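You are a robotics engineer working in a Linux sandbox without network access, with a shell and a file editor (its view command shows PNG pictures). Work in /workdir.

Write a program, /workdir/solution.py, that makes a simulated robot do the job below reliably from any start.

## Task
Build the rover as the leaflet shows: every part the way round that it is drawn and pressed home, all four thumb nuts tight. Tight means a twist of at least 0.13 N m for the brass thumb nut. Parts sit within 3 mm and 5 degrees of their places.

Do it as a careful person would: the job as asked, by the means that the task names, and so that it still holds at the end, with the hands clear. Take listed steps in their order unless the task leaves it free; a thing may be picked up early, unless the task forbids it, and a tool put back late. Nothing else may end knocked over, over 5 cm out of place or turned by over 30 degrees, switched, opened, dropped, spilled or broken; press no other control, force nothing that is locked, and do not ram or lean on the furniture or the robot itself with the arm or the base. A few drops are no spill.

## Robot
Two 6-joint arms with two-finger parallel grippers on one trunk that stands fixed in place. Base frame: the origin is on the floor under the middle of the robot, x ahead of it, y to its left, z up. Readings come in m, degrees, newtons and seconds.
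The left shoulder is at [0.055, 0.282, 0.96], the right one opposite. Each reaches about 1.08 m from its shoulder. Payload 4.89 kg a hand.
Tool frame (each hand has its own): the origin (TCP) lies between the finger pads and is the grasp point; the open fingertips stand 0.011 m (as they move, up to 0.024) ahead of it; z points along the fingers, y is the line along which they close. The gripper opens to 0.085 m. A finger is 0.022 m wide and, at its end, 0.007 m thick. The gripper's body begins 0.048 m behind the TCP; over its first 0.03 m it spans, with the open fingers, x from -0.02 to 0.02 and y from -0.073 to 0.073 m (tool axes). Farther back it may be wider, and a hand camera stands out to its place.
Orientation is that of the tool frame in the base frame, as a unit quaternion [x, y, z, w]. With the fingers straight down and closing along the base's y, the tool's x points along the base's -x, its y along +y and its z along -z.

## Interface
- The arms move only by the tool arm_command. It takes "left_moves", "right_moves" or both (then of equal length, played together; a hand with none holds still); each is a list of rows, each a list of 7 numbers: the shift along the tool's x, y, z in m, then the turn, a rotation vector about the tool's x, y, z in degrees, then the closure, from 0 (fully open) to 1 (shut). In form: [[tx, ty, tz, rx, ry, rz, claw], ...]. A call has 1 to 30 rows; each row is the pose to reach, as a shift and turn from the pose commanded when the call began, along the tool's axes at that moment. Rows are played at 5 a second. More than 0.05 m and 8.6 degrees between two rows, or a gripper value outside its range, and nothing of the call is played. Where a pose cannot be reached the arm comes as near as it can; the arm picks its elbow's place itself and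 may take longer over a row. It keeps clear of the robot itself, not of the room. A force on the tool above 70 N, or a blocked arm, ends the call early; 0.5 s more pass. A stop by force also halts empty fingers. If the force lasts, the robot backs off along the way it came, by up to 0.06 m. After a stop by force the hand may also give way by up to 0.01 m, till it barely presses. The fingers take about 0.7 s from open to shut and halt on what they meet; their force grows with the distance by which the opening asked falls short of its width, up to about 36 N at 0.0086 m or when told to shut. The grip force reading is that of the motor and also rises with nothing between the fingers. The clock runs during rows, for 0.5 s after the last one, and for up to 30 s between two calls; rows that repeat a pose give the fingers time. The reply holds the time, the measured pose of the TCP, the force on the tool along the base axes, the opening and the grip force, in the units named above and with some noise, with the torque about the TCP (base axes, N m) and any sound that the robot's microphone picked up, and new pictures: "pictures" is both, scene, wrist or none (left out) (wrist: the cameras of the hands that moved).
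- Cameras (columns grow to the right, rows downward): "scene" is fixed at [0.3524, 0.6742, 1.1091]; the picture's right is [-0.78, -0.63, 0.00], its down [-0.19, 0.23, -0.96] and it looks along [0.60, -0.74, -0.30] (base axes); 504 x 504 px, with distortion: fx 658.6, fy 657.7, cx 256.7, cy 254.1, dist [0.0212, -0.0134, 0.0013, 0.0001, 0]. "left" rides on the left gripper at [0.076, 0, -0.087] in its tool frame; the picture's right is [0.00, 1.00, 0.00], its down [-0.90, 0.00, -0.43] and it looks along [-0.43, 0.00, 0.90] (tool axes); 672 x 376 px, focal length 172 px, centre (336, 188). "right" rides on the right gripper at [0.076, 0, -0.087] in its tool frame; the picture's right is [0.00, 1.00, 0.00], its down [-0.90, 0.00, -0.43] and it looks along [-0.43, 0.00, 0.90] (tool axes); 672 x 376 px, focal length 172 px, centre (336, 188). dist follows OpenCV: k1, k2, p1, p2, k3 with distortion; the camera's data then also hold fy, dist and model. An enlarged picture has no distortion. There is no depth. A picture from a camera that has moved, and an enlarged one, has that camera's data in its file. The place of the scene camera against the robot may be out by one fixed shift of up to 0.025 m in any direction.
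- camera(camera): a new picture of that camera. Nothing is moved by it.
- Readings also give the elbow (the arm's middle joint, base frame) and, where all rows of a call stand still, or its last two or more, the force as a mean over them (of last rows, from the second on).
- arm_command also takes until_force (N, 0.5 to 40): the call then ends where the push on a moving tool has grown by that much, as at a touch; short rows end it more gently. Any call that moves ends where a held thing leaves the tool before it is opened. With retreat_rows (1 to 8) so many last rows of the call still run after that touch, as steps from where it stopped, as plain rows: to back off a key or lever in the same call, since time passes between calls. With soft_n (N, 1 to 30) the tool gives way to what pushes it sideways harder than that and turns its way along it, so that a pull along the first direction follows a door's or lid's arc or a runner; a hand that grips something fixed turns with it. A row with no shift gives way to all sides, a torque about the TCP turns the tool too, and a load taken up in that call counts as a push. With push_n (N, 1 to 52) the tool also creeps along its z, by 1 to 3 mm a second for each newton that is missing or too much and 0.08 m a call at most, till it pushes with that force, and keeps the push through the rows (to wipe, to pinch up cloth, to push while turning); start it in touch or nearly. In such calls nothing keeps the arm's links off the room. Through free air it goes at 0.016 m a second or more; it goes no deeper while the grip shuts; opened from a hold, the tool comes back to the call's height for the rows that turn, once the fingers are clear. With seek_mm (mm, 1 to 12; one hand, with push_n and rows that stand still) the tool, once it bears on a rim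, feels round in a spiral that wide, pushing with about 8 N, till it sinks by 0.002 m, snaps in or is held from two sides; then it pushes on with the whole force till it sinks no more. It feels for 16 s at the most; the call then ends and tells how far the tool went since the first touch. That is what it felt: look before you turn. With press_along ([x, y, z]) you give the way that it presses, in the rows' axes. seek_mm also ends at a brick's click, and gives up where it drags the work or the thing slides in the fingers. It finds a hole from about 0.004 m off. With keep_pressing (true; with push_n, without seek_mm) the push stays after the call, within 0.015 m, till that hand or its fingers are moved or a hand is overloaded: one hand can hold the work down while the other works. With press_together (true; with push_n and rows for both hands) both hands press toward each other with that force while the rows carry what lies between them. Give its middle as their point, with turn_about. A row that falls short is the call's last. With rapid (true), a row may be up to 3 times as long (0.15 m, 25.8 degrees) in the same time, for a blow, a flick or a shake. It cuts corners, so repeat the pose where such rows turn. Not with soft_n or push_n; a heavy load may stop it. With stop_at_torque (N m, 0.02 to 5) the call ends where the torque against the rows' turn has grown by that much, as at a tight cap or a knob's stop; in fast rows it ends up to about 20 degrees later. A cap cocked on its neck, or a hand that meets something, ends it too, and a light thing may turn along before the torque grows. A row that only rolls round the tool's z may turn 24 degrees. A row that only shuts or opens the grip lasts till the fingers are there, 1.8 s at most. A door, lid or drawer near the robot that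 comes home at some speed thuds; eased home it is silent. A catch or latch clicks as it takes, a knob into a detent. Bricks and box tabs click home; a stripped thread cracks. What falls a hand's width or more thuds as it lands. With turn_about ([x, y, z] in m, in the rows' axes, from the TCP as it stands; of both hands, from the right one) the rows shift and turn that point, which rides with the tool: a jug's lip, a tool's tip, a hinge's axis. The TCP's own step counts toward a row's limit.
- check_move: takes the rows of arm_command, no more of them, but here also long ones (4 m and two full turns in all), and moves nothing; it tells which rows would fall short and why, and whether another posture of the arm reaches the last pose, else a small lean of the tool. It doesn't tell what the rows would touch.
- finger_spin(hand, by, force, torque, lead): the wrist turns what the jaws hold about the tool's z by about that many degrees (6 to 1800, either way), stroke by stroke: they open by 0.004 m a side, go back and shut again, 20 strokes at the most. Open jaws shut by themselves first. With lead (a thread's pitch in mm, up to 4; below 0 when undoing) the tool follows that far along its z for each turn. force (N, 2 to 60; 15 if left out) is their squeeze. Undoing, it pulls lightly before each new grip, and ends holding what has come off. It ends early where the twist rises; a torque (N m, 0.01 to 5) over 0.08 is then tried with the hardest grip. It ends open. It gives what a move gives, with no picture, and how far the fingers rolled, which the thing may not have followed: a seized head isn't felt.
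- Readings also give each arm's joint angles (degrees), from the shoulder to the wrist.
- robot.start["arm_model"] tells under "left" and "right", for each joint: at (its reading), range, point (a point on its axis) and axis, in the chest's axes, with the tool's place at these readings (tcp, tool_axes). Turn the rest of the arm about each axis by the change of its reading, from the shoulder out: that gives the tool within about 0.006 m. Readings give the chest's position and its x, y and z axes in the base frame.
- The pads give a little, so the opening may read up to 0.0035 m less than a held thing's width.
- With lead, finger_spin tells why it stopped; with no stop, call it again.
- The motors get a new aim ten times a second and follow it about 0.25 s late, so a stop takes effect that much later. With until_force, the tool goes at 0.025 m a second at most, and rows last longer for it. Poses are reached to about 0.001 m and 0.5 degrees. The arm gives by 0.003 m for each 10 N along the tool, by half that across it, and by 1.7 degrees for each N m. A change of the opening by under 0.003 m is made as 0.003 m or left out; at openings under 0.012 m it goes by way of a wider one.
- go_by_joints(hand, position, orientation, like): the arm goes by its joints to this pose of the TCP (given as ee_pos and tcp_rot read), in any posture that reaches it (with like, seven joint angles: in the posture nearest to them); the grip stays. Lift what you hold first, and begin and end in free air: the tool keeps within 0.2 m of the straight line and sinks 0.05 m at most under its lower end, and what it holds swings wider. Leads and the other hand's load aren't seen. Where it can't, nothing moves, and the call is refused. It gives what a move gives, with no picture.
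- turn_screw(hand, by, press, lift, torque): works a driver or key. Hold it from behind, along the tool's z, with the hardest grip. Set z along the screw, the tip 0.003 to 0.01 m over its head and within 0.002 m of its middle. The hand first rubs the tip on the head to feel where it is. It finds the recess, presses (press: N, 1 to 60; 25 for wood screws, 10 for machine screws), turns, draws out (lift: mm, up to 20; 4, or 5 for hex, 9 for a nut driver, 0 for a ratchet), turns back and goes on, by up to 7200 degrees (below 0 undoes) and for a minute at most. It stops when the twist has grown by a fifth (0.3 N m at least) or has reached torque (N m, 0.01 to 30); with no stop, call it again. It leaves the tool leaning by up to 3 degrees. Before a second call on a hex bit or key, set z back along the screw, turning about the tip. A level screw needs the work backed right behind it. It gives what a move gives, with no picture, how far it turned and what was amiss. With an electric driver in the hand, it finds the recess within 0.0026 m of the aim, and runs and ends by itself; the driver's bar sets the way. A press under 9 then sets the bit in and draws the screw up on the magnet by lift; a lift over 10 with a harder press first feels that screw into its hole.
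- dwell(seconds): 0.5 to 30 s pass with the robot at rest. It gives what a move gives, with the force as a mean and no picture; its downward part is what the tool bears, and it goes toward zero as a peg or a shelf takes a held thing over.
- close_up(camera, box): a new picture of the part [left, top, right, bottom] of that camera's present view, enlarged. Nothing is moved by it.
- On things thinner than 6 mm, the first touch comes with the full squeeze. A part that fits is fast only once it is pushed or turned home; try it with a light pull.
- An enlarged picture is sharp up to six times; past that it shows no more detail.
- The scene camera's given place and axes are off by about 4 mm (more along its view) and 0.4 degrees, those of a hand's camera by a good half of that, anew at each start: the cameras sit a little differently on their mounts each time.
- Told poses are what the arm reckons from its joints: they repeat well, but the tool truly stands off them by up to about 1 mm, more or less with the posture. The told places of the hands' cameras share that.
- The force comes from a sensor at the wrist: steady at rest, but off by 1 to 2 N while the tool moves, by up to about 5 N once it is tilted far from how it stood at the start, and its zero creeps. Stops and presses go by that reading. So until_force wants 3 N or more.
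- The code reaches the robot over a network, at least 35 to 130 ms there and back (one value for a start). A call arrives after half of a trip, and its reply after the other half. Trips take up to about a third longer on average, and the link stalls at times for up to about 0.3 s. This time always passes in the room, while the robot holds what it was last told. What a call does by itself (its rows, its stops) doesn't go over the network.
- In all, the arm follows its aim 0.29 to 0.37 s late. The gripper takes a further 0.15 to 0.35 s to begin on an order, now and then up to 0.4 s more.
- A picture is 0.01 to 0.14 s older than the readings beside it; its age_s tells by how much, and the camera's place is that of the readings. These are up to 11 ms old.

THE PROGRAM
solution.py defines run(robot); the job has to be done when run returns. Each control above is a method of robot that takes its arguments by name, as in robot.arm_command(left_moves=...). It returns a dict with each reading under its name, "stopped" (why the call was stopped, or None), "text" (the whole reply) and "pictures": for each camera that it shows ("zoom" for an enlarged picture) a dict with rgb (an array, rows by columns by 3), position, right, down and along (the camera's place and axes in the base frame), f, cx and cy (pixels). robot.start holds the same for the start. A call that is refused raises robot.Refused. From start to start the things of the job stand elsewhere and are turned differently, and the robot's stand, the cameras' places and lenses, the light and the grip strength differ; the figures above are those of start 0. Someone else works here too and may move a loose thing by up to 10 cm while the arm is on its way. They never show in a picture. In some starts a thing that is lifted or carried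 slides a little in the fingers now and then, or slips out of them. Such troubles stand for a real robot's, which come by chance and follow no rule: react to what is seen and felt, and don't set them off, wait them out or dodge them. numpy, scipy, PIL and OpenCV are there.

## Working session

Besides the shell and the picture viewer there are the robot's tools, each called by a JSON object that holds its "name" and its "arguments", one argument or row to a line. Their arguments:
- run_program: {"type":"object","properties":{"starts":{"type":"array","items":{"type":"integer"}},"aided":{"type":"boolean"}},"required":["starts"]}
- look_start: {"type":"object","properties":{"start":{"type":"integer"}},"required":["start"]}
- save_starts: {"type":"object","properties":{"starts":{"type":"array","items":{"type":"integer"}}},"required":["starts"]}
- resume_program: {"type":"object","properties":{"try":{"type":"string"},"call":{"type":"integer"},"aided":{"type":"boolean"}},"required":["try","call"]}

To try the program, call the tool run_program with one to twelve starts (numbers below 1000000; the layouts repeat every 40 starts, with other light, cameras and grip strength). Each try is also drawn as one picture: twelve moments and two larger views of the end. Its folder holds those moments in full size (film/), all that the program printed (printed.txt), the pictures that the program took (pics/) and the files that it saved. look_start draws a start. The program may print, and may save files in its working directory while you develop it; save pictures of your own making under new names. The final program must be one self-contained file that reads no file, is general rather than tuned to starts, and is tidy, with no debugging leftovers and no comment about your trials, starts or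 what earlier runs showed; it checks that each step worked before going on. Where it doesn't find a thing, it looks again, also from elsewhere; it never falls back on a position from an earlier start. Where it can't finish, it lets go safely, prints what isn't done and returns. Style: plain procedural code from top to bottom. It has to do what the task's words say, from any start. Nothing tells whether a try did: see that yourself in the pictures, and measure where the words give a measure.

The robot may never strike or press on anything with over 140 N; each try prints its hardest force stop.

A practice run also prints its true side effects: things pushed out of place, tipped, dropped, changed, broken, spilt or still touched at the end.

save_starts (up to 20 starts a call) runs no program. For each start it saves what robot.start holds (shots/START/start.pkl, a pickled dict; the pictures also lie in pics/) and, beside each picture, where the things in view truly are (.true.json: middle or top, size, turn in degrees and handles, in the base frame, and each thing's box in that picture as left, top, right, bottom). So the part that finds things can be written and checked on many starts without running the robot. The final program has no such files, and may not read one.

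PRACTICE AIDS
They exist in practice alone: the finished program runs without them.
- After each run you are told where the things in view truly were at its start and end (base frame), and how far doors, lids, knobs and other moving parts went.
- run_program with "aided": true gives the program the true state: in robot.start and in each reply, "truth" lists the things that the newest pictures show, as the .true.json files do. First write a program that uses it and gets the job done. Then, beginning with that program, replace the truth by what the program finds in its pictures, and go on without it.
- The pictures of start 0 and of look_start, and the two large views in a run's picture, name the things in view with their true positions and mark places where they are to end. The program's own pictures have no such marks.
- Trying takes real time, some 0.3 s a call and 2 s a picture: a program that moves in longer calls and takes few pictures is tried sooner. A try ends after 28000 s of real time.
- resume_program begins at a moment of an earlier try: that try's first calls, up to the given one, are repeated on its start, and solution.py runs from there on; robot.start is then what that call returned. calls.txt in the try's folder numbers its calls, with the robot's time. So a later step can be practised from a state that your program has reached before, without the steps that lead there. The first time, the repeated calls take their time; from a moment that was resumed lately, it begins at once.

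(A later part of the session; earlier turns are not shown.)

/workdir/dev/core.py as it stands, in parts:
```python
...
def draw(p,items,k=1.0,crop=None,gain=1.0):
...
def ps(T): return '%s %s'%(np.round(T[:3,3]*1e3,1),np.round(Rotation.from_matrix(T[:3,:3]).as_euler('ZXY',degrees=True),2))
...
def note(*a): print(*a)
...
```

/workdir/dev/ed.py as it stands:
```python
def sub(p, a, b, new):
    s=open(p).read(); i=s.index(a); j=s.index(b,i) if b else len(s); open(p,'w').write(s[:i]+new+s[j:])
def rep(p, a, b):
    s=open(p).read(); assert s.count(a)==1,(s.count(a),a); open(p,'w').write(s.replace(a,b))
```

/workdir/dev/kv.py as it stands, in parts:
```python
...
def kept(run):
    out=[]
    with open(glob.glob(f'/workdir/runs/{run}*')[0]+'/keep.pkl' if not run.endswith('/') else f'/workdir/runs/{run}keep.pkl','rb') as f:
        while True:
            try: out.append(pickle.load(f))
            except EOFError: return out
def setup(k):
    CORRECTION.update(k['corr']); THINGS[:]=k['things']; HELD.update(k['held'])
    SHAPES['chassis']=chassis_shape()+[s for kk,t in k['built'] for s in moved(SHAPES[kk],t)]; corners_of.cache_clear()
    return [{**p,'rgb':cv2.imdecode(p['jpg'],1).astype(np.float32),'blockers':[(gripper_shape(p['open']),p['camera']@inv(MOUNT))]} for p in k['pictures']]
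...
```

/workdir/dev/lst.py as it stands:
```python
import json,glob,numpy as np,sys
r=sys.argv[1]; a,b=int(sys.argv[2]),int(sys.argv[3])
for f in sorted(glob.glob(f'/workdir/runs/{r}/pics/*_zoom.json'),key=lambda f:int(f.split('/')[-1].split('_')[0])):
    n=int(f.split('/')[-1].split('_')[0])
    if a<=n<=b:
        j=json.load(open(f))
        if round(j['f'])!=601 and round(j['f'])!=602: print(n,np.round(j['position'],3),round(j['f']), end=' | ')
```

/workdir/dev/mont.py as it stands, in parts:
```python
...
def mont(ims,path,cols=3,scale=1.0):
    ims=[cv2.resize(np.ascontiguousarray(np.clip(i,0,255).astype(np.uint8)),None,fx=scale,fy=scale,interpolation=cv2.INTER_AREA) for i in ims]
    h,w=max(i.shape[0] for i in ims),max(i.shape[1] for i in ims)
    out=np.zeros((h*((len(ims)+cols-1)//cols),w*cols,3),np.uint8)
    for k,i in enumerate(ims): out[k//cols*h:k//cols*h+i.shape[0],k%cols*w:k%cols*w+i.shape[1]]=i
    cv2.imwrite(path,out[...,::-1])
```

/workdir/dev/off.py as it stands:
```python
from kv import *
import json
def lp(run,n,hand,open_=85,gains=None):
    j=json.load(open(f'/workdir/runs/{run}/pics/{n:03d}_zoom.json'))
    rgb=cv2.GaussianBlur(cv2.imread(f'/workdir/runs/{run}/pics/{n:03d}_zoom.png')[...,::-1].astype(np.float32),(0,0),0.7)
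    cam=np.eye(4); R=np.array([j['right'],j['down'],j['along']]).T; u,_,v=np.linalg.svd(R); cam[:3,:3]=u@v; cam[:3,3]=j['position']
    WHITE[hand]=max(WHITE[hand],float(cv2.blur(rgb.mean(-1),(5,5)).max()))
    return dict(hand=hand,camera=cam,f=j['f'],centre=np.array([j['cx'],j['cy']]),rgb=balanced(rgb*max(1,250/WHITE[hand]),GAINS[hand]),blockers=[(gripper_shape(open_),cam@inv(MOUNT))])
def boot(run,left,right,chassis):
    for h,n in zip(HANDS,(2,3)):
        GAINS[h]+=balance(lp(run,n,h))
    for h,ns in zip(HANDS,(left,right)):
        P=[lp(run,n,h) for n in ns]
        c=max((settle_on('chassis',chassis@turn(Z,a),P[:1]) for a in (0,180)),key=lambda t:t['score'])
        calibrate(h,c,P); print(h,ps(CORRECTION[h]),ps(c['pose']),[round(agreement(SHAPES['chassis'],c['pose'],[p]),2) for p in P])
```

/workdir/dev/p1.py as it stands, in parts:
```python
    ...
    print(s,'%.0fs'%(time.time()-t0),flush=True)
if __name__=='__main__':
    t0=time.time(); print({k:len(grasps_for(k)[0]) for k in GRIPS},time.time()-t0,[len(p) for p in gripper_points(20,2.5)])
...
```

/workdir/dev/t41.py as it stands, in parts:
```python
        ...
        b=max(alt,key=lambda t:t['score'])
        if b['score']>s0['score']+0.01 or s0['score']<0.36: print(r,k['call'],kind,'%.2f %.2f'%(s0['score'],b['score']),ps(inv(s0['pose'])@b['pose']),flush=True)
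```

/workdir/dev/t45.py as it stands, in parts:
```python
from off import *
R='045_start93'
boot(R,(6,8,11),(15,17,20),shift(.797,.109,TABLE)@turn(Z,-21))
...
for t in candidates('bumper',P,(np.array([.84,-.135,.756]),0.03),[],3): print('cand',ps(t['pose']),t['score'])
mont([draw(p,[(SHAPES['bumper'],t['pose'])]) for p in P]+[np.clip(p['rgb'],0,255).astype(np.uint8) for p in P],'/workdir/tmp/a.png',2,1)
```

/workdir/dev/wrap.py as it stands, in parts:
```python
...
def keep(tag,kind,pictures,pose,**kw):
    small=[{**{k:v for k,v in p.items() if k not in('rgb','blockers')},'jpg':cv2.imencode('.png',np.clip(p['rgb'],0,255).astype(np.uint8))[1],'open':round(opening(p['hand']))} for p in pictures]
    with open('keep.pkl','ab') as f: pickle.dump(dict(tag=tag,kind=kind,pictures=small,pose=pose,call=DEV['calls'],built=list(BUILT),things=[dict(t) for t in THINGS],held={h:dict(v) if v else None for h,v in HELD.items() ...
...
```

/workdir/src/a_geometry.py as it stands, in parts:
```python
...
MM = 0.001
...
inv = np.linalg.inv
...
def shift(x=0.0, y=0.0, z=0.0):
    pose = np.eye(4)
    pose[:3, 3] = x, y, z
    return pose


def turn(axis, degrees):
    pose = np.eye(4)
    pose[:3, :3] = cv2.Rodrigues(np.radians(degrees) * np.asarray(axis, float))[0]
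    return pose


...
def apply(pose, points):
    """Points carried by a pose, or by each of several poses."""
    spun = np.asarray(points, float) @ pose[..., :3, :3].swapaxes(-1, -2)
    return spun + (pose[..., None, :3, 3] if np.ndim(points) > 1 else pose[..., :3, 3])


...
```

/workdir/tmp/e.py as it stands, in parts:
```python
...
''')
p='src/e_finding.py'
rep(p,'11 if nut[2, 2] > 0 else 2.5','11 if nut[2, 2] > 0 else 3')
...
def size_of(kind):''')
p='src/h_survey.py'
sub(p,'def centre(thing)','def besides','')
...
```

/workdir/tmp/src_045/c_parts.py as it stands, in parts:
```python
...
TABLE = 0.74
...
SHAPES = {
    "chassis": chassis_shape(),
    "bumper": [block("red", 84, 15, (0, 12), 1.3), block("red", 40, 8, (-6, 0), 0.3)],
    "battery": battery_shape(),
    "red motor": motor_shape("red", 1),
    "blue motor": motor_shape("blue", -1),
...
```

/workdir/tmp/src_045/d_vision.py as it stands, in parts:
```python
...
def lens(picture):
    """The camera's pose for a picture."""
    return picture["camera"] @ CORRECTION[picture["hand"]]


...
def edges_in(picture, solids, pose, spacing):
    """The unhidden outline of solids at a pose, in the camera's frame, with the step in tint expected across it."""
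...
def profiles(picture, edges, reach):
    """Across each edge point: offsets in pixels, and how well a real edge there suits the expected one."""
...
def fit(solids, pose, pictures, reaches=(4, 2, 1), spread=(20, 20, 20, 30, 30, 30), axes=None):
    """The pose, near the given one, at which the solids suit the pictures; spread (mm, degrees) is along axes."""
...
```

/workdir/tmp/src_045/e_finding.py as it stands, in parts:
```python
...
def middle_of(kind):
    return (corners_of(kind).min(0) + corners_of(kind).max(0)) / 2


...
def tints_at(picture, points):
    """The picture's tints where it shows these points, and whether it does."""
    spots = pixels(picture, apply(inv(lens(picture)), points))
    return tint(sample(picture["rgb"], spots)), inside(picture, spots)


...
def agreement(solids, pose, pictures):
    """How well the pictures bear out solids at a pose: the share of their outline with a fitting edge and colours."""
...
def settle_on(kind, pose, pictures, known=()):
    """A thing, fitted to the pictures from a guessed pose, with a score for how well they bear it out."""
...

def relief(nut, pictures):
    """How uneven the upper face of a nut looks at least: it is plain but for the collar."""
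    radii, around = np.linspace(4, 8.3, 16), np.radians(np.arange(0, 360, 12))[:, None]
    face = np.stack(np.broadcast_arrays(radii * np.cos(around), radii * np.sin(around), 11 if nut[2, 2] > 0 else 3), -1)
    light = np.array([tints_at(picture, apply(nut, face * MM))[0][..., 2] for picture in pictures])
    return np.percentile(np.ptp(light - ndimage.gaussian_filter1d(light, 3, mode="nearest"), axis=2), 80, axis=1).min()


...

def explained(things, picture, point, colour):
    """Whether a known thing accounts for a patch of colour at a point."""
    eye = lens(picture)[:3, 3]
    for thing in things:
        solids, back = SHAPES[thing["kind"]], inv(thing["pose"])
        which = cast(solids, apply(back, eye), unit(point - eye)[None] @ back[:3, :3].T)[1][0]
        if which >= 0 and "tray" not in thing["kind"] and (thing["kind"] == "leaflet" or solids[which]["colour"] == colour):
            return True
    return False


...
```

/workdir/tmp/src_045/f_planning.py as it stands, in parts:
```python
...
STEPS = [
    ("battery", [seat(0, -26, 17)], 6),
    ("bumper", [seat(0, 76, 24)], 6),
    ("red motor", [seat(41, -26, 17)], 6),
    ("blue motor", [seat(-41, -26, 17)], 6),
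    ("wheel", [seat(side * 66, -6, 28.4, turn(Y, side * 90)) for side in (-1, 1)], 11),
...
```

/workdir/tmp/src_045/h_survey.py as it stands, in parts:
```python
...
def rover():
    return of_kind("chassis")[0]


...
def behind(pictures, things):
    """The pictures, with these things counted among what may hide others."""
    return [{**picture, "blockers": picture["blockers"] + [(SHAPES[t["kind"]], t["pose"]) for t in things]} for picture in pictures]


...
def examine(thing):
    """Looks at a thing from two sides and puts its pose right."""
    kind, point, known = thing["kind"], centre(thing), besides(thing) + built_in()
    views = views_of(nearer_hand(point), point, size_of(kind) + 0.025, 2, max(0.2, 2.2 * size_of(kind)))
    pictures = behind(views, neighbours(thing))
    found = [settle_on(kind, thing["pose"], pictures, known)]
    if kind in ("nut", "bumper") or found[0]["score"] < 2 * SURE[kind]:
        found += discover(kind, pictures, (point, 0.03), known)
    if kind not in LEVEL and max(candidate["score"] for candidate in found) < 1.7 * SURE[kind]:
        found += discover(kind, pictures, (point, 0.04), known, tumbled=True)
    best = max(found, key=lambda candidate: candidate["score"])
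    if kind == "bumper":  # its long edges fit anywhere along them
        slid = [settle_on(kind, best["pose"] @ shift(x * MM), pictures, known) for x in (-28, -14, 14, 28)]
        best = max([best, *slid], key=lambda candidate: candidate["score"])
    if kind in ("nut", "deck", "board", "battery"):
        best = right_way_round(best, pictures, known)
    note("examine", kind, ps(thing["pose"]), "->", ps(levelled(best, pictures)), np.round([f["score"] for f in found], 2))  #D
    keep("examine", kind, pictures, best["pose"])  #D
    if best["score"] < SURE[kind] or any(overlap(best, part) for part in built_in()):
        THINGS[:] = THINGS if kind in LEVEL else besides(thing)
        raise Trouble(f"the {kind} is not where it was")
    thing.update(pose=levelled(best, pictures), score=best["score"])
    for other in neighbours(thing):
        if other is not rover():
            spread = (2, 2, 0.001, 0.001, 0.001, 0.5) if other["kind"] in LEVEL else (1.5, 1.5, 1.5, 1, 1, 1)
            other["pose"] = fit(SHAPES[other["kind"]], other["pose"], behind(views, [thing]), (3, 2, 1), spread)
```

```bash
cd /workdir/dev && cat > t46.py <<'EOF'
from off import *
FLIP=shift(0,0,.012)@turn(X,180)
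def tab(pose,pictures):
    marks=[]
    for p in pictures:
        e=edges_in(p,SHAPES['bumper'],pose,3)
        if len(e['spots'])<5: continue
        on=apply(inv(pose)@lens(p),e['points'])[:,2]<-1.0*MM
        slack=max(1.0,0.5*MM*p['f']/np.median(e['points'][:,2]))
        o,w=profiles(p,e,int(2*slack))
        marks+=list((w*np.exp(-0.5*(o/slack)**2)).max(1)[on])
    return len(marks),(np.mean(marks) if marks else 0)
def rel(pose,pictures):
    x,y=np.meshgrid(np.linspace(-17,17,18),np.linspace(-5,5,21),indexing='ij')
    face=np.stack([x,y,0*x+(12 if pose[2,2]>0 else 0)],-1)
    out=[]
    for p in pictures:
        l=tints_at(p,apply(pose,face*MM))[0][...,2]
        out.append(np.median(np.ptp(l-ndimage.gaussian_filter1d(l,4,mode='nearest'),axis=1)))
    return np.array(out)
def report(name,pose,P):
    a=settle_on('bumper',pose,P); b=settle_on('bumper',a['pose']@FLIP,P)
    print(name,'up %.2f %.2f'%(a['pose'][2,2],a['pose'][2,0]),'z %.0f'%(a['pose'][2,3]*1e3),'%.2f %.2f'%(a['score'],b['score']),'tab %d %.2f'%tab(a['pose'],P),'| flip %d %.2f'%tab(b['pose'],P),rel(a['pose'],P) if abs(pose[2,2])>.7 else '',flush=True)
if __name__=='__main__':
  R='045_start93'
  boot(R,(6,8,11),(15,17,20),shift(.797,.109,TABLE)@turn(Z,-21))
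  report('93 holder',shift(.84,-.135,.752)@turn(Z,90),[lp(R,n,'right') for n in (147,149)])
  for ns,h in (((207,209),'left'),((264,266),'left'),((346,349),'left'),((412,414),'left'),((635,637),'left')):
    report('93 upside down',shift(.777,.024,.776)@turn(X,180),[lp(R,n,h) for n in ns])
  for run in sorted(glob.glob('/workdir/runs/*/keep.pkl')):
    r=run.split('/')[-2]
    if int(r[:3])<29: continue
    for k in kept(r+'/'):
        if k['tag']=='examine' and k['kind']=='bumper': report('%s c%d'%(r,k['call']),k['pose'],setup(k))
EOF
python t46.py
```

```text
left [ 0.2 -0.1 -1.6] [-0.05 -0.03 -0.13] [797.6 109.3 740. ] [158.86   0.    -0.  ] [np.float64(0.55), np.float64(0.57), np.float64(0.53)]
right [0.6 0.3 0.3] [-0.15 -0.11 -0.03] [796.4 108.3 740. ] [159.27   0.    -0.  ] [np.float64(0.5), np.float64(0.54), np.float64(0.52)]
93 holder up 1.00 0.00 z 752 0.70 0.67 tab 0 0.00 | flip 91 0.18 [0.1  0.05]
93 upside down up -1.00 -0.01 z 776 0.71 0.63 tab 56 0.55 | flip 20 0.66 [0.46 0.48]
93 upside down up -1.00 -0.00 z 776 0.74 0.71 tab 104 0.60 | flip 40 0.84 [0.44 0.29]
93 upside down up -1.00 0.01 z 777 0.73 0.80 tab 123 0.44 | flip 0 0.00 [0.38 0.25]
93 upside down up -1.00 -0.00 z 776 0.72 0.74 tab 91 0.57 | flip 0 0.00 [0.47 0.32]
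93 upside down up -1.00 0.00 z 776 0.74 0.79 tab 123 0.41 | flip 0 0.00 [0.39 0.23]
029_start40 c96 up 0.05 0.00 z 752 0.67 0.44 tab 88 0.77 | flip 89 0.06 
029_start40 c110 up -0.00 1.00 z 782 0.65 0.39 tab 58 0.78 | flip 66 0.05 
029_start47 c82 up 1.00 -0.00 z 751 0.61 0.54 tab 0 0.00 | flip 93 0.24 [0.08 0.05]
029_start52 c82 up -0.06 -0.00 z 752 0.65 0.48 tab 86 0.73 | flip 92 0.04 
029_start52 c96 up 0.00 1.00 z 781 0.62 0.45 tab 66 0.64 | flip 33 0.03 
029_start55 c147 up -0.07 0.01 z 748 0.68 0.44 tab 86 0.64 | flip 92 0.05 
029_start55 c161 up 0.00 1.00 z 781 0.60 0.35 tab 54 0.80 | flip 67 0.07 
030_start65 c87 up 0.99 0.00 z 753 0.58 0.58 tab 0 0.00 | flip 93 0.13 [0.18 0.06]
030_start67 c87 up 1.00 0.00 z 752 0.70 0.66 tab 0 0.00 | flip 97 0.36 [0.04 0.03]
030_start71 c101 up 0.69 -0.02 z 751 0.61 0.49 tab 36 0.79 | flip 90 0.08 
030_start71 c143 up -0.04 -0.00 z 747 0.66 0.38 tab 88 0.81 | flip 93 0.10 
030_start71 c157 up -0.00 -1.00 z 781 0.65 0.37 tab 47 0.87 | flip 60 0.07 
030_start73 c87 up -0.07 0.00 z 747 0.65 0.39 tab 90 0.82 | flip 86 0.06 
030_start73 c101 up 0.00 1.00 z 781 0.64 0.40 tab 62 0.78 | flip 31 0.03 
032_start120 c147 up -0.02 0.01 z 752 0.62 0.39 tab 93 0.79 | flip 84 0.07 
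032_start120 c161 up -0.00 -1.00 z 781 0.58 0.34 tab 60 0.75 | flip 45 0.04 
032_start120 c175 up -0.01 1.00 z 781 0.68 0.44 tab 33 0.83 | flip 64 0.10 
032_start54 c108 up -0.07 -0.01 z 753 0.63 0.41 tab 88 0.84 | flip 87 0.06 
032_start54 c123 up -0.00 1.00 z 781 0.61 0.38 tab 31 0.94 | flip 63 0.16 
032_start70 c110 up -0.07 0.01 z 752 0.62 0.45 tab 90 0.80 | flip 94 0.07 
032_start70 c124 up -0.00 1.00 z 781 0.57 0.36 tab 56 0.78 | flip 66 0.11 
032_start75 c106 up -0.09 -0.00 z 752 0.67 0.32 tab 94 0.78 | flip 94 0.19 
032_start75 c150 up -0.10 0.00 z 748 0.70 0.40 tab 95 0.80 | flip 91 0.04 
032_start75 c164 up -0.00 1.00 z 781 0.57 0.37 tab 56 0.72 | flip 67 0.06 
033_start57 c85 up -0.10 -0.00 z 747 0.73 0.41 tab 93 0.81 | flip 90 0.03 
033_start57 c99 up -0.01 -1.00 z 781 0.62 0.46 tab 59 0.72 | flip 31 0.02 
033_start58 c92 up 0.03 0.00 z 751 0.68 0.46 tab 93 0.66 | flip 88 0.06 
033_start58 c106 up -0.00 -1.00 z 781 0.64 0.46 tab 59 0.75 | flip 29 0.02 
033_start66 c91 up -0.07 0.00 z 748 0.65 0.43 tab 90 0.75 | flip 78 0.09 
033_start66 c105 up -0.01 1.00 z 782 0.60 0.35 tab 64 0.77 | flip 51 0.07 
033_start72 c109 up -0.09 -0.00 z 753 0.66 0.37 tab 93 0.80 | flip 90 0.06 
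033_start72 c123 up -0.00 1.00 z 782 0.80 0.57 tab 37 0.88 | flip 71 0.03 
040_start160 c104 up 0.06 0.00 z 752 0.71 0.49 tab 92 0.72 | flip 88 0.12 
040_start160 c118 up -0.00 -1.00 z 782 0.61 0.52 tab 30 0.67 | flip 48 0.49 
040_start187 c90 up 1.00 -0.00 z 752 0.73 0.65 tab 0 0.00 | flip 92 0.22 [0.04 0.04]
040_start41 c109 up -0.07 -0.01 z 753 0.59 0.35 tab 93 0.76 | flip 77 0.44 
040_start41 c124 up -0.01 -1.00 z 781 0.68 0.44 tab 44 0.89 | flip 56 0.12 
040_start76 c104 up 1.00 0.00 z 752 0.71 0.64 tab 0 0.00 | flip 91 0.25 [0.06 0.04]
041_start43 c131 up 1.00 0.00 z 753 0.77 0.67 tab 0 0.00 | flip 93 0.20 [0.05 0.04]
041_start49 c98 up -0.10 -0.00 z 753 0.65 0.39 tab 88 0.71 | flip 91 0.07 
041_start49 c112 up -0.00 -1.00 z 781 0.64 0.46 tab 58 0.75 | flip 29 0.04 
041_start51 c136 up 1.00 0.00 z 751 0.51 0.45 tab 0 0.00 | flip 93 0.09 [0.05 0.07]
041_start53 c106 up 1.00 0.01 z 753 0.68 0.52 tab 0 0.00 | flip 93 0.13 [0.09 0.07]
041_start59 c106 up -0.08 -0.01 z 747 0.73 0.43 tab 91 0.82 | flip 90 0.03 
041_start59 c121 up -0.00 1.00 z 782 0.69 0.47 tab 41 0.88 | flip 64 0.19 
041_start63 c91 up 1.00 0.00 z 752 0.68 0.62 tab 0 0.00 | flip 95 0.22 [0.06 0.06]
041_start64 c96 up 0.00 0.00 z 751 0.68 0.43 tab 93 0.77 | flip 88 0.06 
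041_start64 c110 up -0.01 -1.00 z 781 0.68 0.43 tab 46 0.89 | flip 64 0.12 
041_start79 c90 up -0.07 0.00 z 752 0.63 0.42 tab 95 0.84 | flip 88 0.05 
041_start79 c104 up -0.01 -1.00 z 786 0.64 0.45 tab 46 0.89 | flip 62 0.12 
041_start79 c141 up -0.01 -1.00 z 786 0.59 0.32 tab 48 0.69 | flip 58 0.06 
041_start79 c178 up -0.01 -1.00 z 786 0.59 0.37 tab 48 0.83 | flip 59 0.07 
041_start79 c215 up -0.01 -1.00 z 786 0.61 0.36 tab 51 0.83 | flip 63 0.05 
041_start79 c252 up -0.01 -1.00 z 785 0.60 0.36 tab 48 0.75 | flip 60 0.07 
041_start79 c289 up -0.01 -1.00 z 786 0.60 0.37 tab 48 0.78 | flip 60 0.04 
041_start79 c326 up -0.01 -1.00 z 786 0.60 0.37 tab 47 0.76 | flip 59 0.05 
041_start79 c363 up -0.00 -1.00 z 786 0.55 0.32 tab 48 0.67 | flip 59 0.07 
041_start79 c400 up -0.00 -1.00 z 786 0.61 0.37 tab 48 0.74 | flip 61 0.05 
041_start79 c437 up -0.01 -1.00 z 786 0.61 0.37 tab 49 0.80 | flip 61 0.07 
043_start51 c256 up 0.99 -0.09 z 769 0.76 0.68 tab 0 0.00 | flip 98 0.21 [0.05 0.06]
044_start42 c90 up 1.00 0.00 z 752 0.75 0.66 tab 0 0.00 | flip 96 0.21 [0.05 0.03]
044_start44 c90 up 1.00 -0.00 z 752 0.66 0.60 tab 0 0.00 | flip 93 0.25 [0.09 0.05]
044_start45 c127 up 1.00 0.00 z 752 0.66 0.59 tab 0 0.00 | flip 94 0.23 [0.06 0.04]
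044_start46 c96 up 1.00 -0.00 z 752 0.65 0.58 tab 0 0.00 | flip 104 0.21 [0.09 0.03]
044_start48 c112 up -0.05 0.00 z 747 0.65 0.39 tab 94 0.79 | flip 76 0.47 
044_start48 c126 up -0.00 1.00 z 786 0.59 0.34 tab 51 0.86 | flip 63 0.09 
044_start50 c64 up -0.05 0.01 z 747 0.69 0.42 tab 94 0.69 | flip 85 0.06 
044_start50 c147 up -0.11 -0.00 z 748 0.69 0.41 tab 93 0.75 | flip 92 0.09 
044_start50 c161 up -0.00 -1.00 z 781 0.59 0.34 tab 49 0.85 | flip 61 0.09 
044_start56 c104 up 1.00 -0.00 z 752 0.66 0.59 tab 0 0.00 | flip 93 0.23 [0.09 0.03]
044_start60 c90 up 0.03 0.01 z 752 0.65 0.35 tab 91 0.76 | flip 88 0.07 
044_start60 c104 up -0.01 -1.00 z 783 0.68 0.49 tab 34 0.88 | flip 64 0.03 
044_start61 c56 up -0.06 -0.00 z 746 0.72 0.50 tab 88 0.70 | flip 91 0.05 
044_start61 c149 up -0.04 -0.00 z 748 0.73 0.45 tab 87 0.80 | flip 92 0.04 
044_start61 c163 up -0.00 1.00 z 781 0.60 0.28 tab 55 0.81 | flip 63 0.06 
044_start62 c134 up -0.07 -0.01 z 748 0.73 0.52 tab 90 0.78 | flip 91 0.08 
044_start62 c148 up -0.00 1.00 z 786 0.52 0.33 tab 53 0.85 | flip 64 0.08 
044_start62 c208 up 0.99 0.10 z 768 0.71 0.60 tab 36 0.56 | flip 99 0.36 [0.06 0.05]
044_start68 c91 up 1.00 -0.00 z 751 0.64 0.56 tab 37 0.70 | flip 102 0.21 [0.04 0.04]
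044_start69 c92 up -0.10 0.00 z 747 0.68 0.39 tab 90 0.81 | flip 90 0.05 
044_start69 c152 up -0.10 -0.00 z 748 0.75 0.51 tab 90 0.82 | flip 91 0.04 
044_start69 c166 up -0.00 1.00 z 781 0.62 0.48 tab 64 0.68 | flip 31 0.03 
```

```bash
cd /workdir/dev && python - <<'EOF'
from ed import rep,sub
import os; os.chdir('/workdir')
sub('src/e_finding.py','def relief(','def explained(','''def relief(kind, pose, pictures):
    """How uneven the upper face of a nut or the bumper looks at least: it is plain but for the collar or the tab."""
    if kind == "nut":
        radii, around = np.linspace(4, 8.3, 16), np.radians(np.arange(0, 360, 12))[:, None]
        face = radii * np.cos(around), radii * np.sin(around), 11 if pose[2, 2] > 0 else 3
    else:
        face = np.linspace(-17, 17, 18)[:, None], np.linspace(-5, 5, 16), 12 if pose[2, 2] > 0 else 0
    points = apply(pose, np.stack(np.broadcast_arrays(*face), -1) * MM)
    light = np.array([tints_at(picture, points)[0][..., 2] for picture in pictures])
    return np.percentile(np.ptp(light - ndimage.gaussian_filter1d(light, 3, mode="nearest"), axis=2), 80, axis=1).min()


def right_way_round(thing, pictures, known):
    """The thing, or the same turned end for end if the pictures bear that out better."""
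    kind, pose = thing["kind"], thing["pose"]
    height, plain = {"nut": (14, 0.1), "bumper": (12, 0.15)}.get(kind, (0, 0))
    reverse = shift(0, 0, height * MM) @ turn(X, 180) if height else shift(*2 * middle_of(kind)[:2]) @ turn(Z, 180)
    other = settle_on(kind, pose @ reverse, pictures, known)
    if height and abs(pose[2, 2]) > (0.7 if kind == "nut" else 0.9):
        note("relief %.2f" % relief(kind, pose, pictures))  #D
        return thing if (relief(kind, pose, pictures) > plain) == (pose[2, 2] < 0) else other
    return max(thing, other, key=lambda one: one["score"])


''')
rep('src/h_survey.py','if kind in ("nut", "deck", "board", "battery"):','if kind in ("nut", "bumper", "deck", "board", "battery"):')
EOF
sed -n 40,80p core.py | grep -n "note\|keep" ; cat > t47.py <<'EOF'
from off import *
FLIP=shift(0,0,.012)@turn(X,180)
def report(name,pose,P):
    a=settle_on('bumper',pose,P); b=settle_on('bumper',a['pose']@FLIP,P)
    if abs(a['pose'][2,2])>.6:
        ra,rb=right_way_round(a,P,[]),right_way_round(b,P,[])
        print(name,'up %.2f'%a['pose'][2,2],'%.2f %.2f'%(relief('bumper',a['pose'],P),relief('bumper',b['pose'],P)),'->',ps(ra['pose']),'%.2f'%ra['score'],ps(rb['pose']),'%.2f'%rb['score'],flush=True)
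R='045_start93'
boot(R,(6,8,11),(15,17,20),shift(.797,.109,TABLE)@turn(Z,-21))
report('93 holder',shift(.84,-.135,.752)@turn(Z,90),[lp(R,n,'right') for n in (147,149)])
for ns,h in (((207,209),'left'),((264,266),'left'),((346,349),'left'),((412,414),'left'),((635,637),'left')):
    report('93 upside down',shift(.777,.024,.776)@turn(X,180),[lp(R,n,h) for n in ns])
for run in sorted(glob.glob('/workdir/runs/*/keep.pkl')):
    r=run.split('/')[-2]
    if int(r[:3])<29: continue
    for k in kept(r+'/'):
        if k['tag']=='examine' and k['kind']=='bumper' and abs(k['pose'][2,2])>.6: report('%s c%d'%(r,k['call']),k['pose'],setup(k))
EOF
python t47.py 2>&1 | grep -v "^relief"
```

```text
17:def note(*a): print(*a)
18:def keep(*a,**k): pass
left [ 0.2 -0.1 -1.6] [-0.05 -0.03 -0.13] [797.6 109.3 740. ] [158.86   0.    -0.  ] [np.float64(0.55), np.float64(0.57), np.float64(0.53)]
right [0.6 0.3 0.3] [-0.15 -0.11 -0.03] [796.4 108.3 740. ] [159.27   0.    -0.  ] [np.float64(0.5), np.float64(0.54), np.float64(0.52)]
93 holder up 1.00 0.06 0.05 -> [ 840.  -136.   752.1] [90.22 -4.83 -0.15] 0.70 [ 840.  -136.   752.1] [90.22 -4.83 -0.17] 0.70
93 upside down up -1.00 0.47 0.49 -> [774.6  24.  776.3] [179.76   2.26 179.34] 0.71 [774.6  24.  776.3] [179.77   2.28 179.33] 0.71
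93 upside down up -1.00 0.30 0.28 -> [775.2  24.3 776. ] [-179.81    0.41  179.8 ] 0.74 [775.2  24.3 776. ] [-179.81    0.42  179.8 ] 0.74
93 upside down up -1.00 0.27 0.28 -> [774.   24.3 776.6] [-179.64    1.43 -179.17] 0.73 [774.   24.3 776.7] [-179.63    1.43 -179.16] 0.73
93 upside down up -1.00 0.33 0.32 -> [776.3  24.1 776.1] [-179.7     0.15  179.9 ] 0.72 [776.3  24.1 776.1] [-179.7     0.14  179.9 ] 0.72
93 upside down up -1.00 0.26 0.26 -> [776.4  25.5 776.3] [-178.36    1.43 -179.73] 0.74 [776.4  25.5 776.3] [-178.36    1.43 -179.73] 0.73
029_start47 c82 up 1.00 0.05 0.05 -> [ 891.3 -183.2  751. ] [90.01 -3.64  0.12] 0.61 [ 891.3 -183.2  751. ] [90.01 -3.63  0.13] 0.61
030_start65 c87 up 0.99 0.06 0.06 -> [ 842.  -135.7  752.7] [89.89 -8.59 -0.11] 0.58 [ 842.  -135.7  752.7] [89.89 -8.63 -0.12] 0.58
030_start67 c87 up 1.00 0.04 0.04 -> [ 716.6 -137.6  751.8] [90.52 -1.57 -0.1 ] 0.70 [ 716.6 -137.6  751.8] [90.52 -1.57 -0.1 ] 0.70
030_start71 c101 up 0.69 0.08 0.09 -> [ 919.5 -186.5  751.2] [-97.22  46.03   1.55] 0.61 [ 919.5 -186.5  751.1] [-97.2   45.96   1.53] 0.61
040_start187 c90 up 1.00 0.04 0.04 -> [ 716.7 -137.8  752.1] [90.31 -2.03  0.11] 0.73 [ 716.7 -137.8  752.1] [90.31 -2.04  0.09] 0.74
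040_start76 c104 up 1.00 0.04 0.04 -> [ 890.5 -284.2  752. ] [89.85 -2.84 -0.14] 0.71 [ 890.5 -284.2  752. ] [89.85 -2.92 -0.14] 0.71
041_start43 c131 up 1.00 0.05 0.06 -> [ 840.2 -136.5  752.5] [89.94 -1.72 -0.19] 0.77 [ 840.2 -136.5  752.5] [89.94 -1.7  -0.19] 0.77
041_start51 c136 up 1.00 0.06 0.06 -> [ 815.  -134.4  751.4] [87.48 -2.61 -0.2 ] 0.51 [ 815.  -134.4  751.4] [87.46 -2.61 -0.21] 0.51
041_start53 c106 up 1.00 0.07 0.09 -> [ 839.7 -135.5  752.8] [89.89 -2.13 -0.46] 0.68 [ 840.5 -135.6  752.5] [89.85 -7.53 -0.33] 0.55
041_start63 c91 up 1.00 0.06 0.06 -> [ 741.  -135.   751.5] [89.52 -2.81 -0.07] 0.68 [ 741.  -135.   751.5] [89.52 -2.84 -0.07] 0.68
043_start51 c256 up 0.99 0.05 0.05 -> [732.1 106.1 768.6] [ 1.29 -4.16  5.12] 0.76 [732.1 106.1 768.5] [ 1.3  -4.16  5.11] 0.76
044_start42 c90 up 1.00 0.05 0.04 -> [ 860.8 -146.9  751.9] [89.63 -2.12 -0.26] 0.75 [ 860.8 -146.9  751.9] [89.63 -2.12 -0.26] 0.75
044_start44 c90 up 1.00 0.05 0.05 -> [ 840.5 -285.4  751.8] [89.8  -4.38  0.07] 0.66 [ 840.5 -285.4  751.8] [89.8  -4.38  0.07] 0.66
044_start45 c127 up 1.00 0.04 0.04 -> [ 846.7 -244.   752.2] [89.15 -3.36 -0.25] 0.66 [ 846.7 -244.   752.2] [89.16 -3.36 -0.25] 0.66
044_start46 c96 up 1.00 0.03 0.03 -> [ 834.9 -291.   751.8] [90.63 -4.72  0.19] 0.65 [ 834.9 -291.   751.8] [90.63 -4.71  0.2 ] 0.65
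044_start56 c104 up 1.00 0.04 0.04 -> [ 788.6 -288.   751.6] [89.93 -4.52  0.24] 0.66 [ 788.6 -288.   751.6] [89.93 -4.52  0.24] 0.66
044_start62 c208 up 0.99 0.06 0.07 -> [805.8 -25.2 768.1] [-119.24   -3.28   -5.65] 0.71 [806.  -25.3 768.3] [-119.1    -2.04   -5.64] 0.72
044_start68 c91 up 1.00 0.04 0.04 -> [ 789.9 -235.   751.2] [90.17  3.89  0.24] 0.64 [ 789.9 -235.   751.2] [90.17  3.86  0.24] 0.64
```

```bash
cd /workdir && for f in runs/04[0-4]_*/log.txt runs/03[0-3]_*/log.txt; do awk -v f=$f '/ hold /{k=$4} /seated/{ for(i=1;i<=NF;i++) if ($i ~ /^0\.[0-9][0-9]$/) s=$i; print k, s}' $f; done | sort | awk '{a[$1]=a[$1]" "$2} END{for(k in a){n=split(a[k],v," "); printf "%s n=%d low:",k,n; for(i=1;i<=10&&i<=n;i++) printf " %s",v[i]; print " median",v[int(n/2)]}}'; grep -h "in seat" runs/0[34]*/log.txt | awk '{print $5,$6,$NF}' | sort | uniq | tr '\n' ';'
```

```text
battery n=37 low: 0.62 0.62 0.63 0.63 0.63 0.64 0.64 0.64 0.65 0.65 median 0.70
spacer n=137 low: 0.22 0.24 0.24 0.24 0.25 0.25 0.26 0.27 0.27 0.27 median 0.36
wheel n=70 low: 0.38 0.39 0.39 0.40 0.41 0.41 0.41 0.42 0.42 0.42 median 0.46
nut n=130 low: 0.48 0.50 0.50 0.51 0.51 0.53 0.53 0.53 0.53 0.54 median 0.59
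board n=31 low: 0.49 0.49 0.49 0.50 0.50 0.50 0.50 0.51 0.51 0.51 median 0.53
red n=35 low: 0.74 0.75 0.76 0.77 0.77 0.77 0.77 0.77 0.78 0.78 median 0.78
bumper n=36 low: 0.69 0.73 0.74 0.74 0.74 0.74 0.74 0.74 0.75 0.76 median 0.77
sensor n=31 low: 0.48 0.51 0.51 0.51 0.52 0.53 0.53 0.53 0.53 0.53 median 0.54
deck n=33 low: 0.51 0.51 0.52 0.52 0.54 0.55 0.56 0.56 0.56 0.56 median 0.58
lamp n=31 low: 0.14 0.15 0.15 0.16 0.18 0.18 0.19 0.19 0.19 0.20 median 0.27
blue n=35 low: 0.76 0.76 0.77 0.77 0.77 0.78 0.78 0.78 0.78 0.78 median 0.78
battery [ 0.06;battery [ 0.10;battery [ 0.61;battery [-2.5 0.07;battery [0.1 0.63;blue motor 0.07;blue motor 0.09;board [ 0.02;board [-2.9 0.02;board [3.4 0.02;bumper [ 0.05;bumper [ 0.06;bumper [-0.2 0.05;bumper [-0.5 0.05;bumper [-0.7 0.06;bumper [-1. 0.05;bumper [-1.4 0.05;bumper [-2.6 0.74;bumper [-2.9 0.78;bumper [1.9 0.05;bumper [3.1 0.05;deck [-0.1 0.03;deck [-2. 0.03;lamp [-1.2 0.04;lamp [2.9 0.04;nut [ 0.01;nut [ 0.02;nut [ 0.09;nut [ 0.56;nut [ 0.58;nut [-0. 0.04;nut [-0.1 0.02;nut [-0.2 0.15;nut [-0.5 0.07;nut [-0.8 0.01;nut [-0.8 0.03;nut [-0.9 0.01;nut [-1. 0.01;nut [-1.2 0.01;nut [-1.3 0.01;nut [-1.3 0.07;nut [-1.5 0.02;nut [-1.5 0.03;nut [-1.8 0.01;nut [-2. 0.01;nut [-2.1 0.01;nut [-2.2 0.01;nut [-2.3 0.01;nut [-2.3 0.02;nut [-2.6 0.01;nut [-2.7 0.01;nut [-2.7 0.02;nut [-2.8 0.01;nut [-3.2 0.01;nut [-3.5 0.01;nut [-4.3 0.03;nut [0.1 0.01;nut [0.5 0.02;nut [0.6 0.01;nut [0.7 0.01;nut [1.1 0.01;nut [1.2 0.01;nut [1.4 0.01;nut [1.5 0.01;nut [1.6 0.01;nut [2.4 0.01;nut [2.7 0.01;nut [3.2 0.02;nut [4.2 0.01;nut [4.7 0.01;sensor [ 0.12;sensor [-0.3 0.08;sensor [-0.4 0.08;sensor [-0.5 0.07;sensor [-2.9 0.05;sensor [0.3 0.06;sensor [0.3 0.07;spacer [ 0.02;spacer [ 0.03;spacer [ 0.04;spacer [ 0.05;spacer [ 0.06;spacer [ 0.10;spacer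 [-0. 0.07;spacer [-0.2 0.03;spacer [-0.2 0.06;spacer [-0.3 0.02;spacer [-0.3 0.05;spacer [-0.4 0.02;spacer [-0.5 0.04;spacer [-0.6 0.02;spacer [-0.6 0.03;spacer [-0.7 0.12;spacer [-1.1 0.12;spacer [-1.2 0.06;spacer [-1.3 0.11;spacer [-1.8 0.04;spacer [-2. 0.04;spacer [-2.3 0.12;spacer [-2.6 0.03;spacer [-2.6 0.14;spacer [0.2 0.02;spacer [0.3 0.02;spacer [0.3 0.03;spacer [0.4 0.03;spacer [0.4 0.04;spacer [0.5 0.03;spacer [0.6 0.02;spacer [0.7 0.03;spacer [1. 0.02;spacer [1.2 0.14;spacer [1.3 0.04;spacer [1.9 0.04;wheel [ 0.01;wheel [-0.9 0.01;wheel [-2.5 0.06;wheel [2.9 0.05;
```

```bash
cd /workdir/dev && cat > t48.py <<'EOF'
from off import *
SH=[{**s,'colour':s['colour'].replace('white','steel')} for s in SHAPES['spacer']]
SH1=SH[:1]
def sc(solids,home,P):
    pose=fit(solids,home,P,(3,1.5,1),(0.4,0.4,3,2,2,0.5),home)
    return agreement(solids,pose,P),(inv(home)@pose)[2,3]*1e3
seats=[s for k,ss,d in STEPS if k=='spacer' for s in ss]
res={'present':[], 'absent':[], 'present2':[], 'absent2':[]}
for run in sorted(glob.glob('/workdir/runs/*/keep.pkl')):
    r=run.split('/')[-2]
    if int(r[:3]) not in (40,41,44,33,32): continue
    for k in kept(r+'/'):
        if k['tag']=='seated' and k['kind']=='spacer':
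            P=behind(setup(k),[rover()]); res['present'].append([sc(s,k['prior'],P) for s in (SHAPES['spacer'],SH,SH1)])
        if k['tag']=='seat' and k['kind']=='spacer':
            P=behind(setup(k),[rover()])
            built=[s for kk,s in k['built'] if kk=='spacer']
            for s in seats:
                if any(np.allclose(s,b) for b in built):
                    BU=[(kk,b) for kk,b in k['built'] if not np.allclose(s,b)]
                    P2=behind(setup({**k,'built':BU}),[rover()])
                    res['present2'].append([sc(x,rover()['pose']@s,P2) for x in (SHAPES['spacer'],SH,SH1)])
                    setup(k)
                else: res['absent2'].append([sc(x,rover()['pose']@s,behind(setup(k),[rover()])) for x in (SHAPES['spacer'],SH,SH1)])
for n,v in res.items():
    if v:
        v=np.array(v); print(n,len(v))
        for i in range(3): print('   ',np.percentile(v[:,i,0],[0,2,10,50,90,98,100]),'z',np.percentile(v[:,i,1],[0,2,50,98,100]))
R='045_start91'
EOF
time python t48.py; python lst.py 045_start91 0 30
```

```text
present 121
    [0.22 0.24 0.29 0.36 0.42 0.48 0.51] z [-0.54 -0.37  0.5   1.27  1.42]
    [0.33 0.37 0.41 0.48 0.51 0.52 0.53] z [-0.54 -0.38  0.51  1.26  1.41]
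    [0.42 0.43 0.46 0.5  0.52 0.53 0.54] z [-0.53 -0.36  0.52  1.26  1.41]
present2 70
    [0.01 0.04 0.13 0.33 0.4  0.43 0.43] z [-0.75 -0.74  0.12  1.09  1.31]
    [0.01 0.06 0.15 0.41 0.47 0.49 0.49] z [-0.74 -0.74  0.12  1.06  1.25]
    [0.01 0.06 0.15 0.41 0.48 0.49 0.49] z [-0.74 -0.73  0.12  1.06  1.25]
absent2 58
    [0.01 0.01 0.01 0.03 0.08 0.1  0.11] z [-2.04 -1.69  0.14  2.48  2.54]
    [0.04 0.04 0.05 0.08 0.12 0.13 0.13] z [-1.79 -1.73  0.1   2.45  2.49]
    [0.04 0.04 0.05 0.08 0.13 0.13 0.13] z [-1.67 -1.63  0.12  2.45  2.49]
2 [0.604 0.2   1.184] 257 | 3 [ 0.605 -0.199  1.184] 257 | 5 [0.723 0.088 0.972] 413 | 8 [0.865 0.171 0.972] 414 | 10 [0.865 0.006 0.972] 413 | 14 [ 0.763 -0.026  0.951] 410 | 17 [0.72  0.131 0.964] 413 | 19 [0.879 0.065 0.984] 413 | 
real	0m21.415s
user	0m20.457s
sys	0m0.832s
```

```bash
cd /workdir/dev && cat > t49.py <<'EOF'
from off import *
SH1=[{**s,'colour':s['colour'].replace('white','steel')} for s in SHAPES['spacer']][:1]
def sc(solids,home,P):
    pose=fit(solids,home,P,(3,1.5,1),(0.4,0.4,3,2,2,0.5),home)
    return agreement(solids,pose,P)
seats=[s for k,ss,d in STEPS if k=='spacer' for s in ss]
ims=[];seen=set()
for run in sorted(glob.glob('/workdir/runs/*/keep.pkl')):
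    r=run.split('/')[-2]
    if int(r[:3]) not in (40,41,44,33,32): continue
    for k in kept(r+'/'):
        if k['tag']=='seat' and k['kind']=='spacer' and (r,k['call']) not in seen:
            seen.add((r,k['call']))
            built=[s for kk,s in k['built'] if kk=='spacer']
            for i,s in enumerate(seats):
                if any(np.allclose(s,b) for b in built):
                    BU=[(kk,b) for kk,b in k['built'] if not np.allclose(s,b)]
                    P2=behind(setup({**k,'built':BU}),[rover()])
                    v=sc(SH1,rover()['pose']@s,P2)
                    if v<0.3:
                        print(r,k['call'],i,v,[round(sc(SH1,rover()['pose']@s,[p]),2) for p in P2])
                        ims+=[draw(p,[(SH1,rover()['pose']@s)]) for p in P2]
mont(ims[:12],'/workdir/tmp/a.png',4,0.6)
EOF
python t49.py
```

```text
033_start57 367 2 0.13423396178015934 [np.float64(0.18), np.float64(0.07)]
033_start57 429 2 0.1928352364919156 [np.float64(0.22), np.float64(0.11)]
033_start57 491 2 0.16048802265324932 [np.float64(0.2), np.float64(0.09)]
033_start57 553 2 0.14696332262132333 [np.float64(0.2), np.float64(0.08)]
033_start57 615 2 0.17079760035198563 [np.float64(0.22), np.float64(0.09)]
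033_start57 677 2 0.16004075094761372 [np.float64(0.23), np.float64(0.1)]
033_start57 739 2 0.009912181118445773 [np.float64(0.01), np.float64(0.01)]
033_start57 795 2 0.13797996000317797 [np.float64(0.25), np.float64(0.0)]
```

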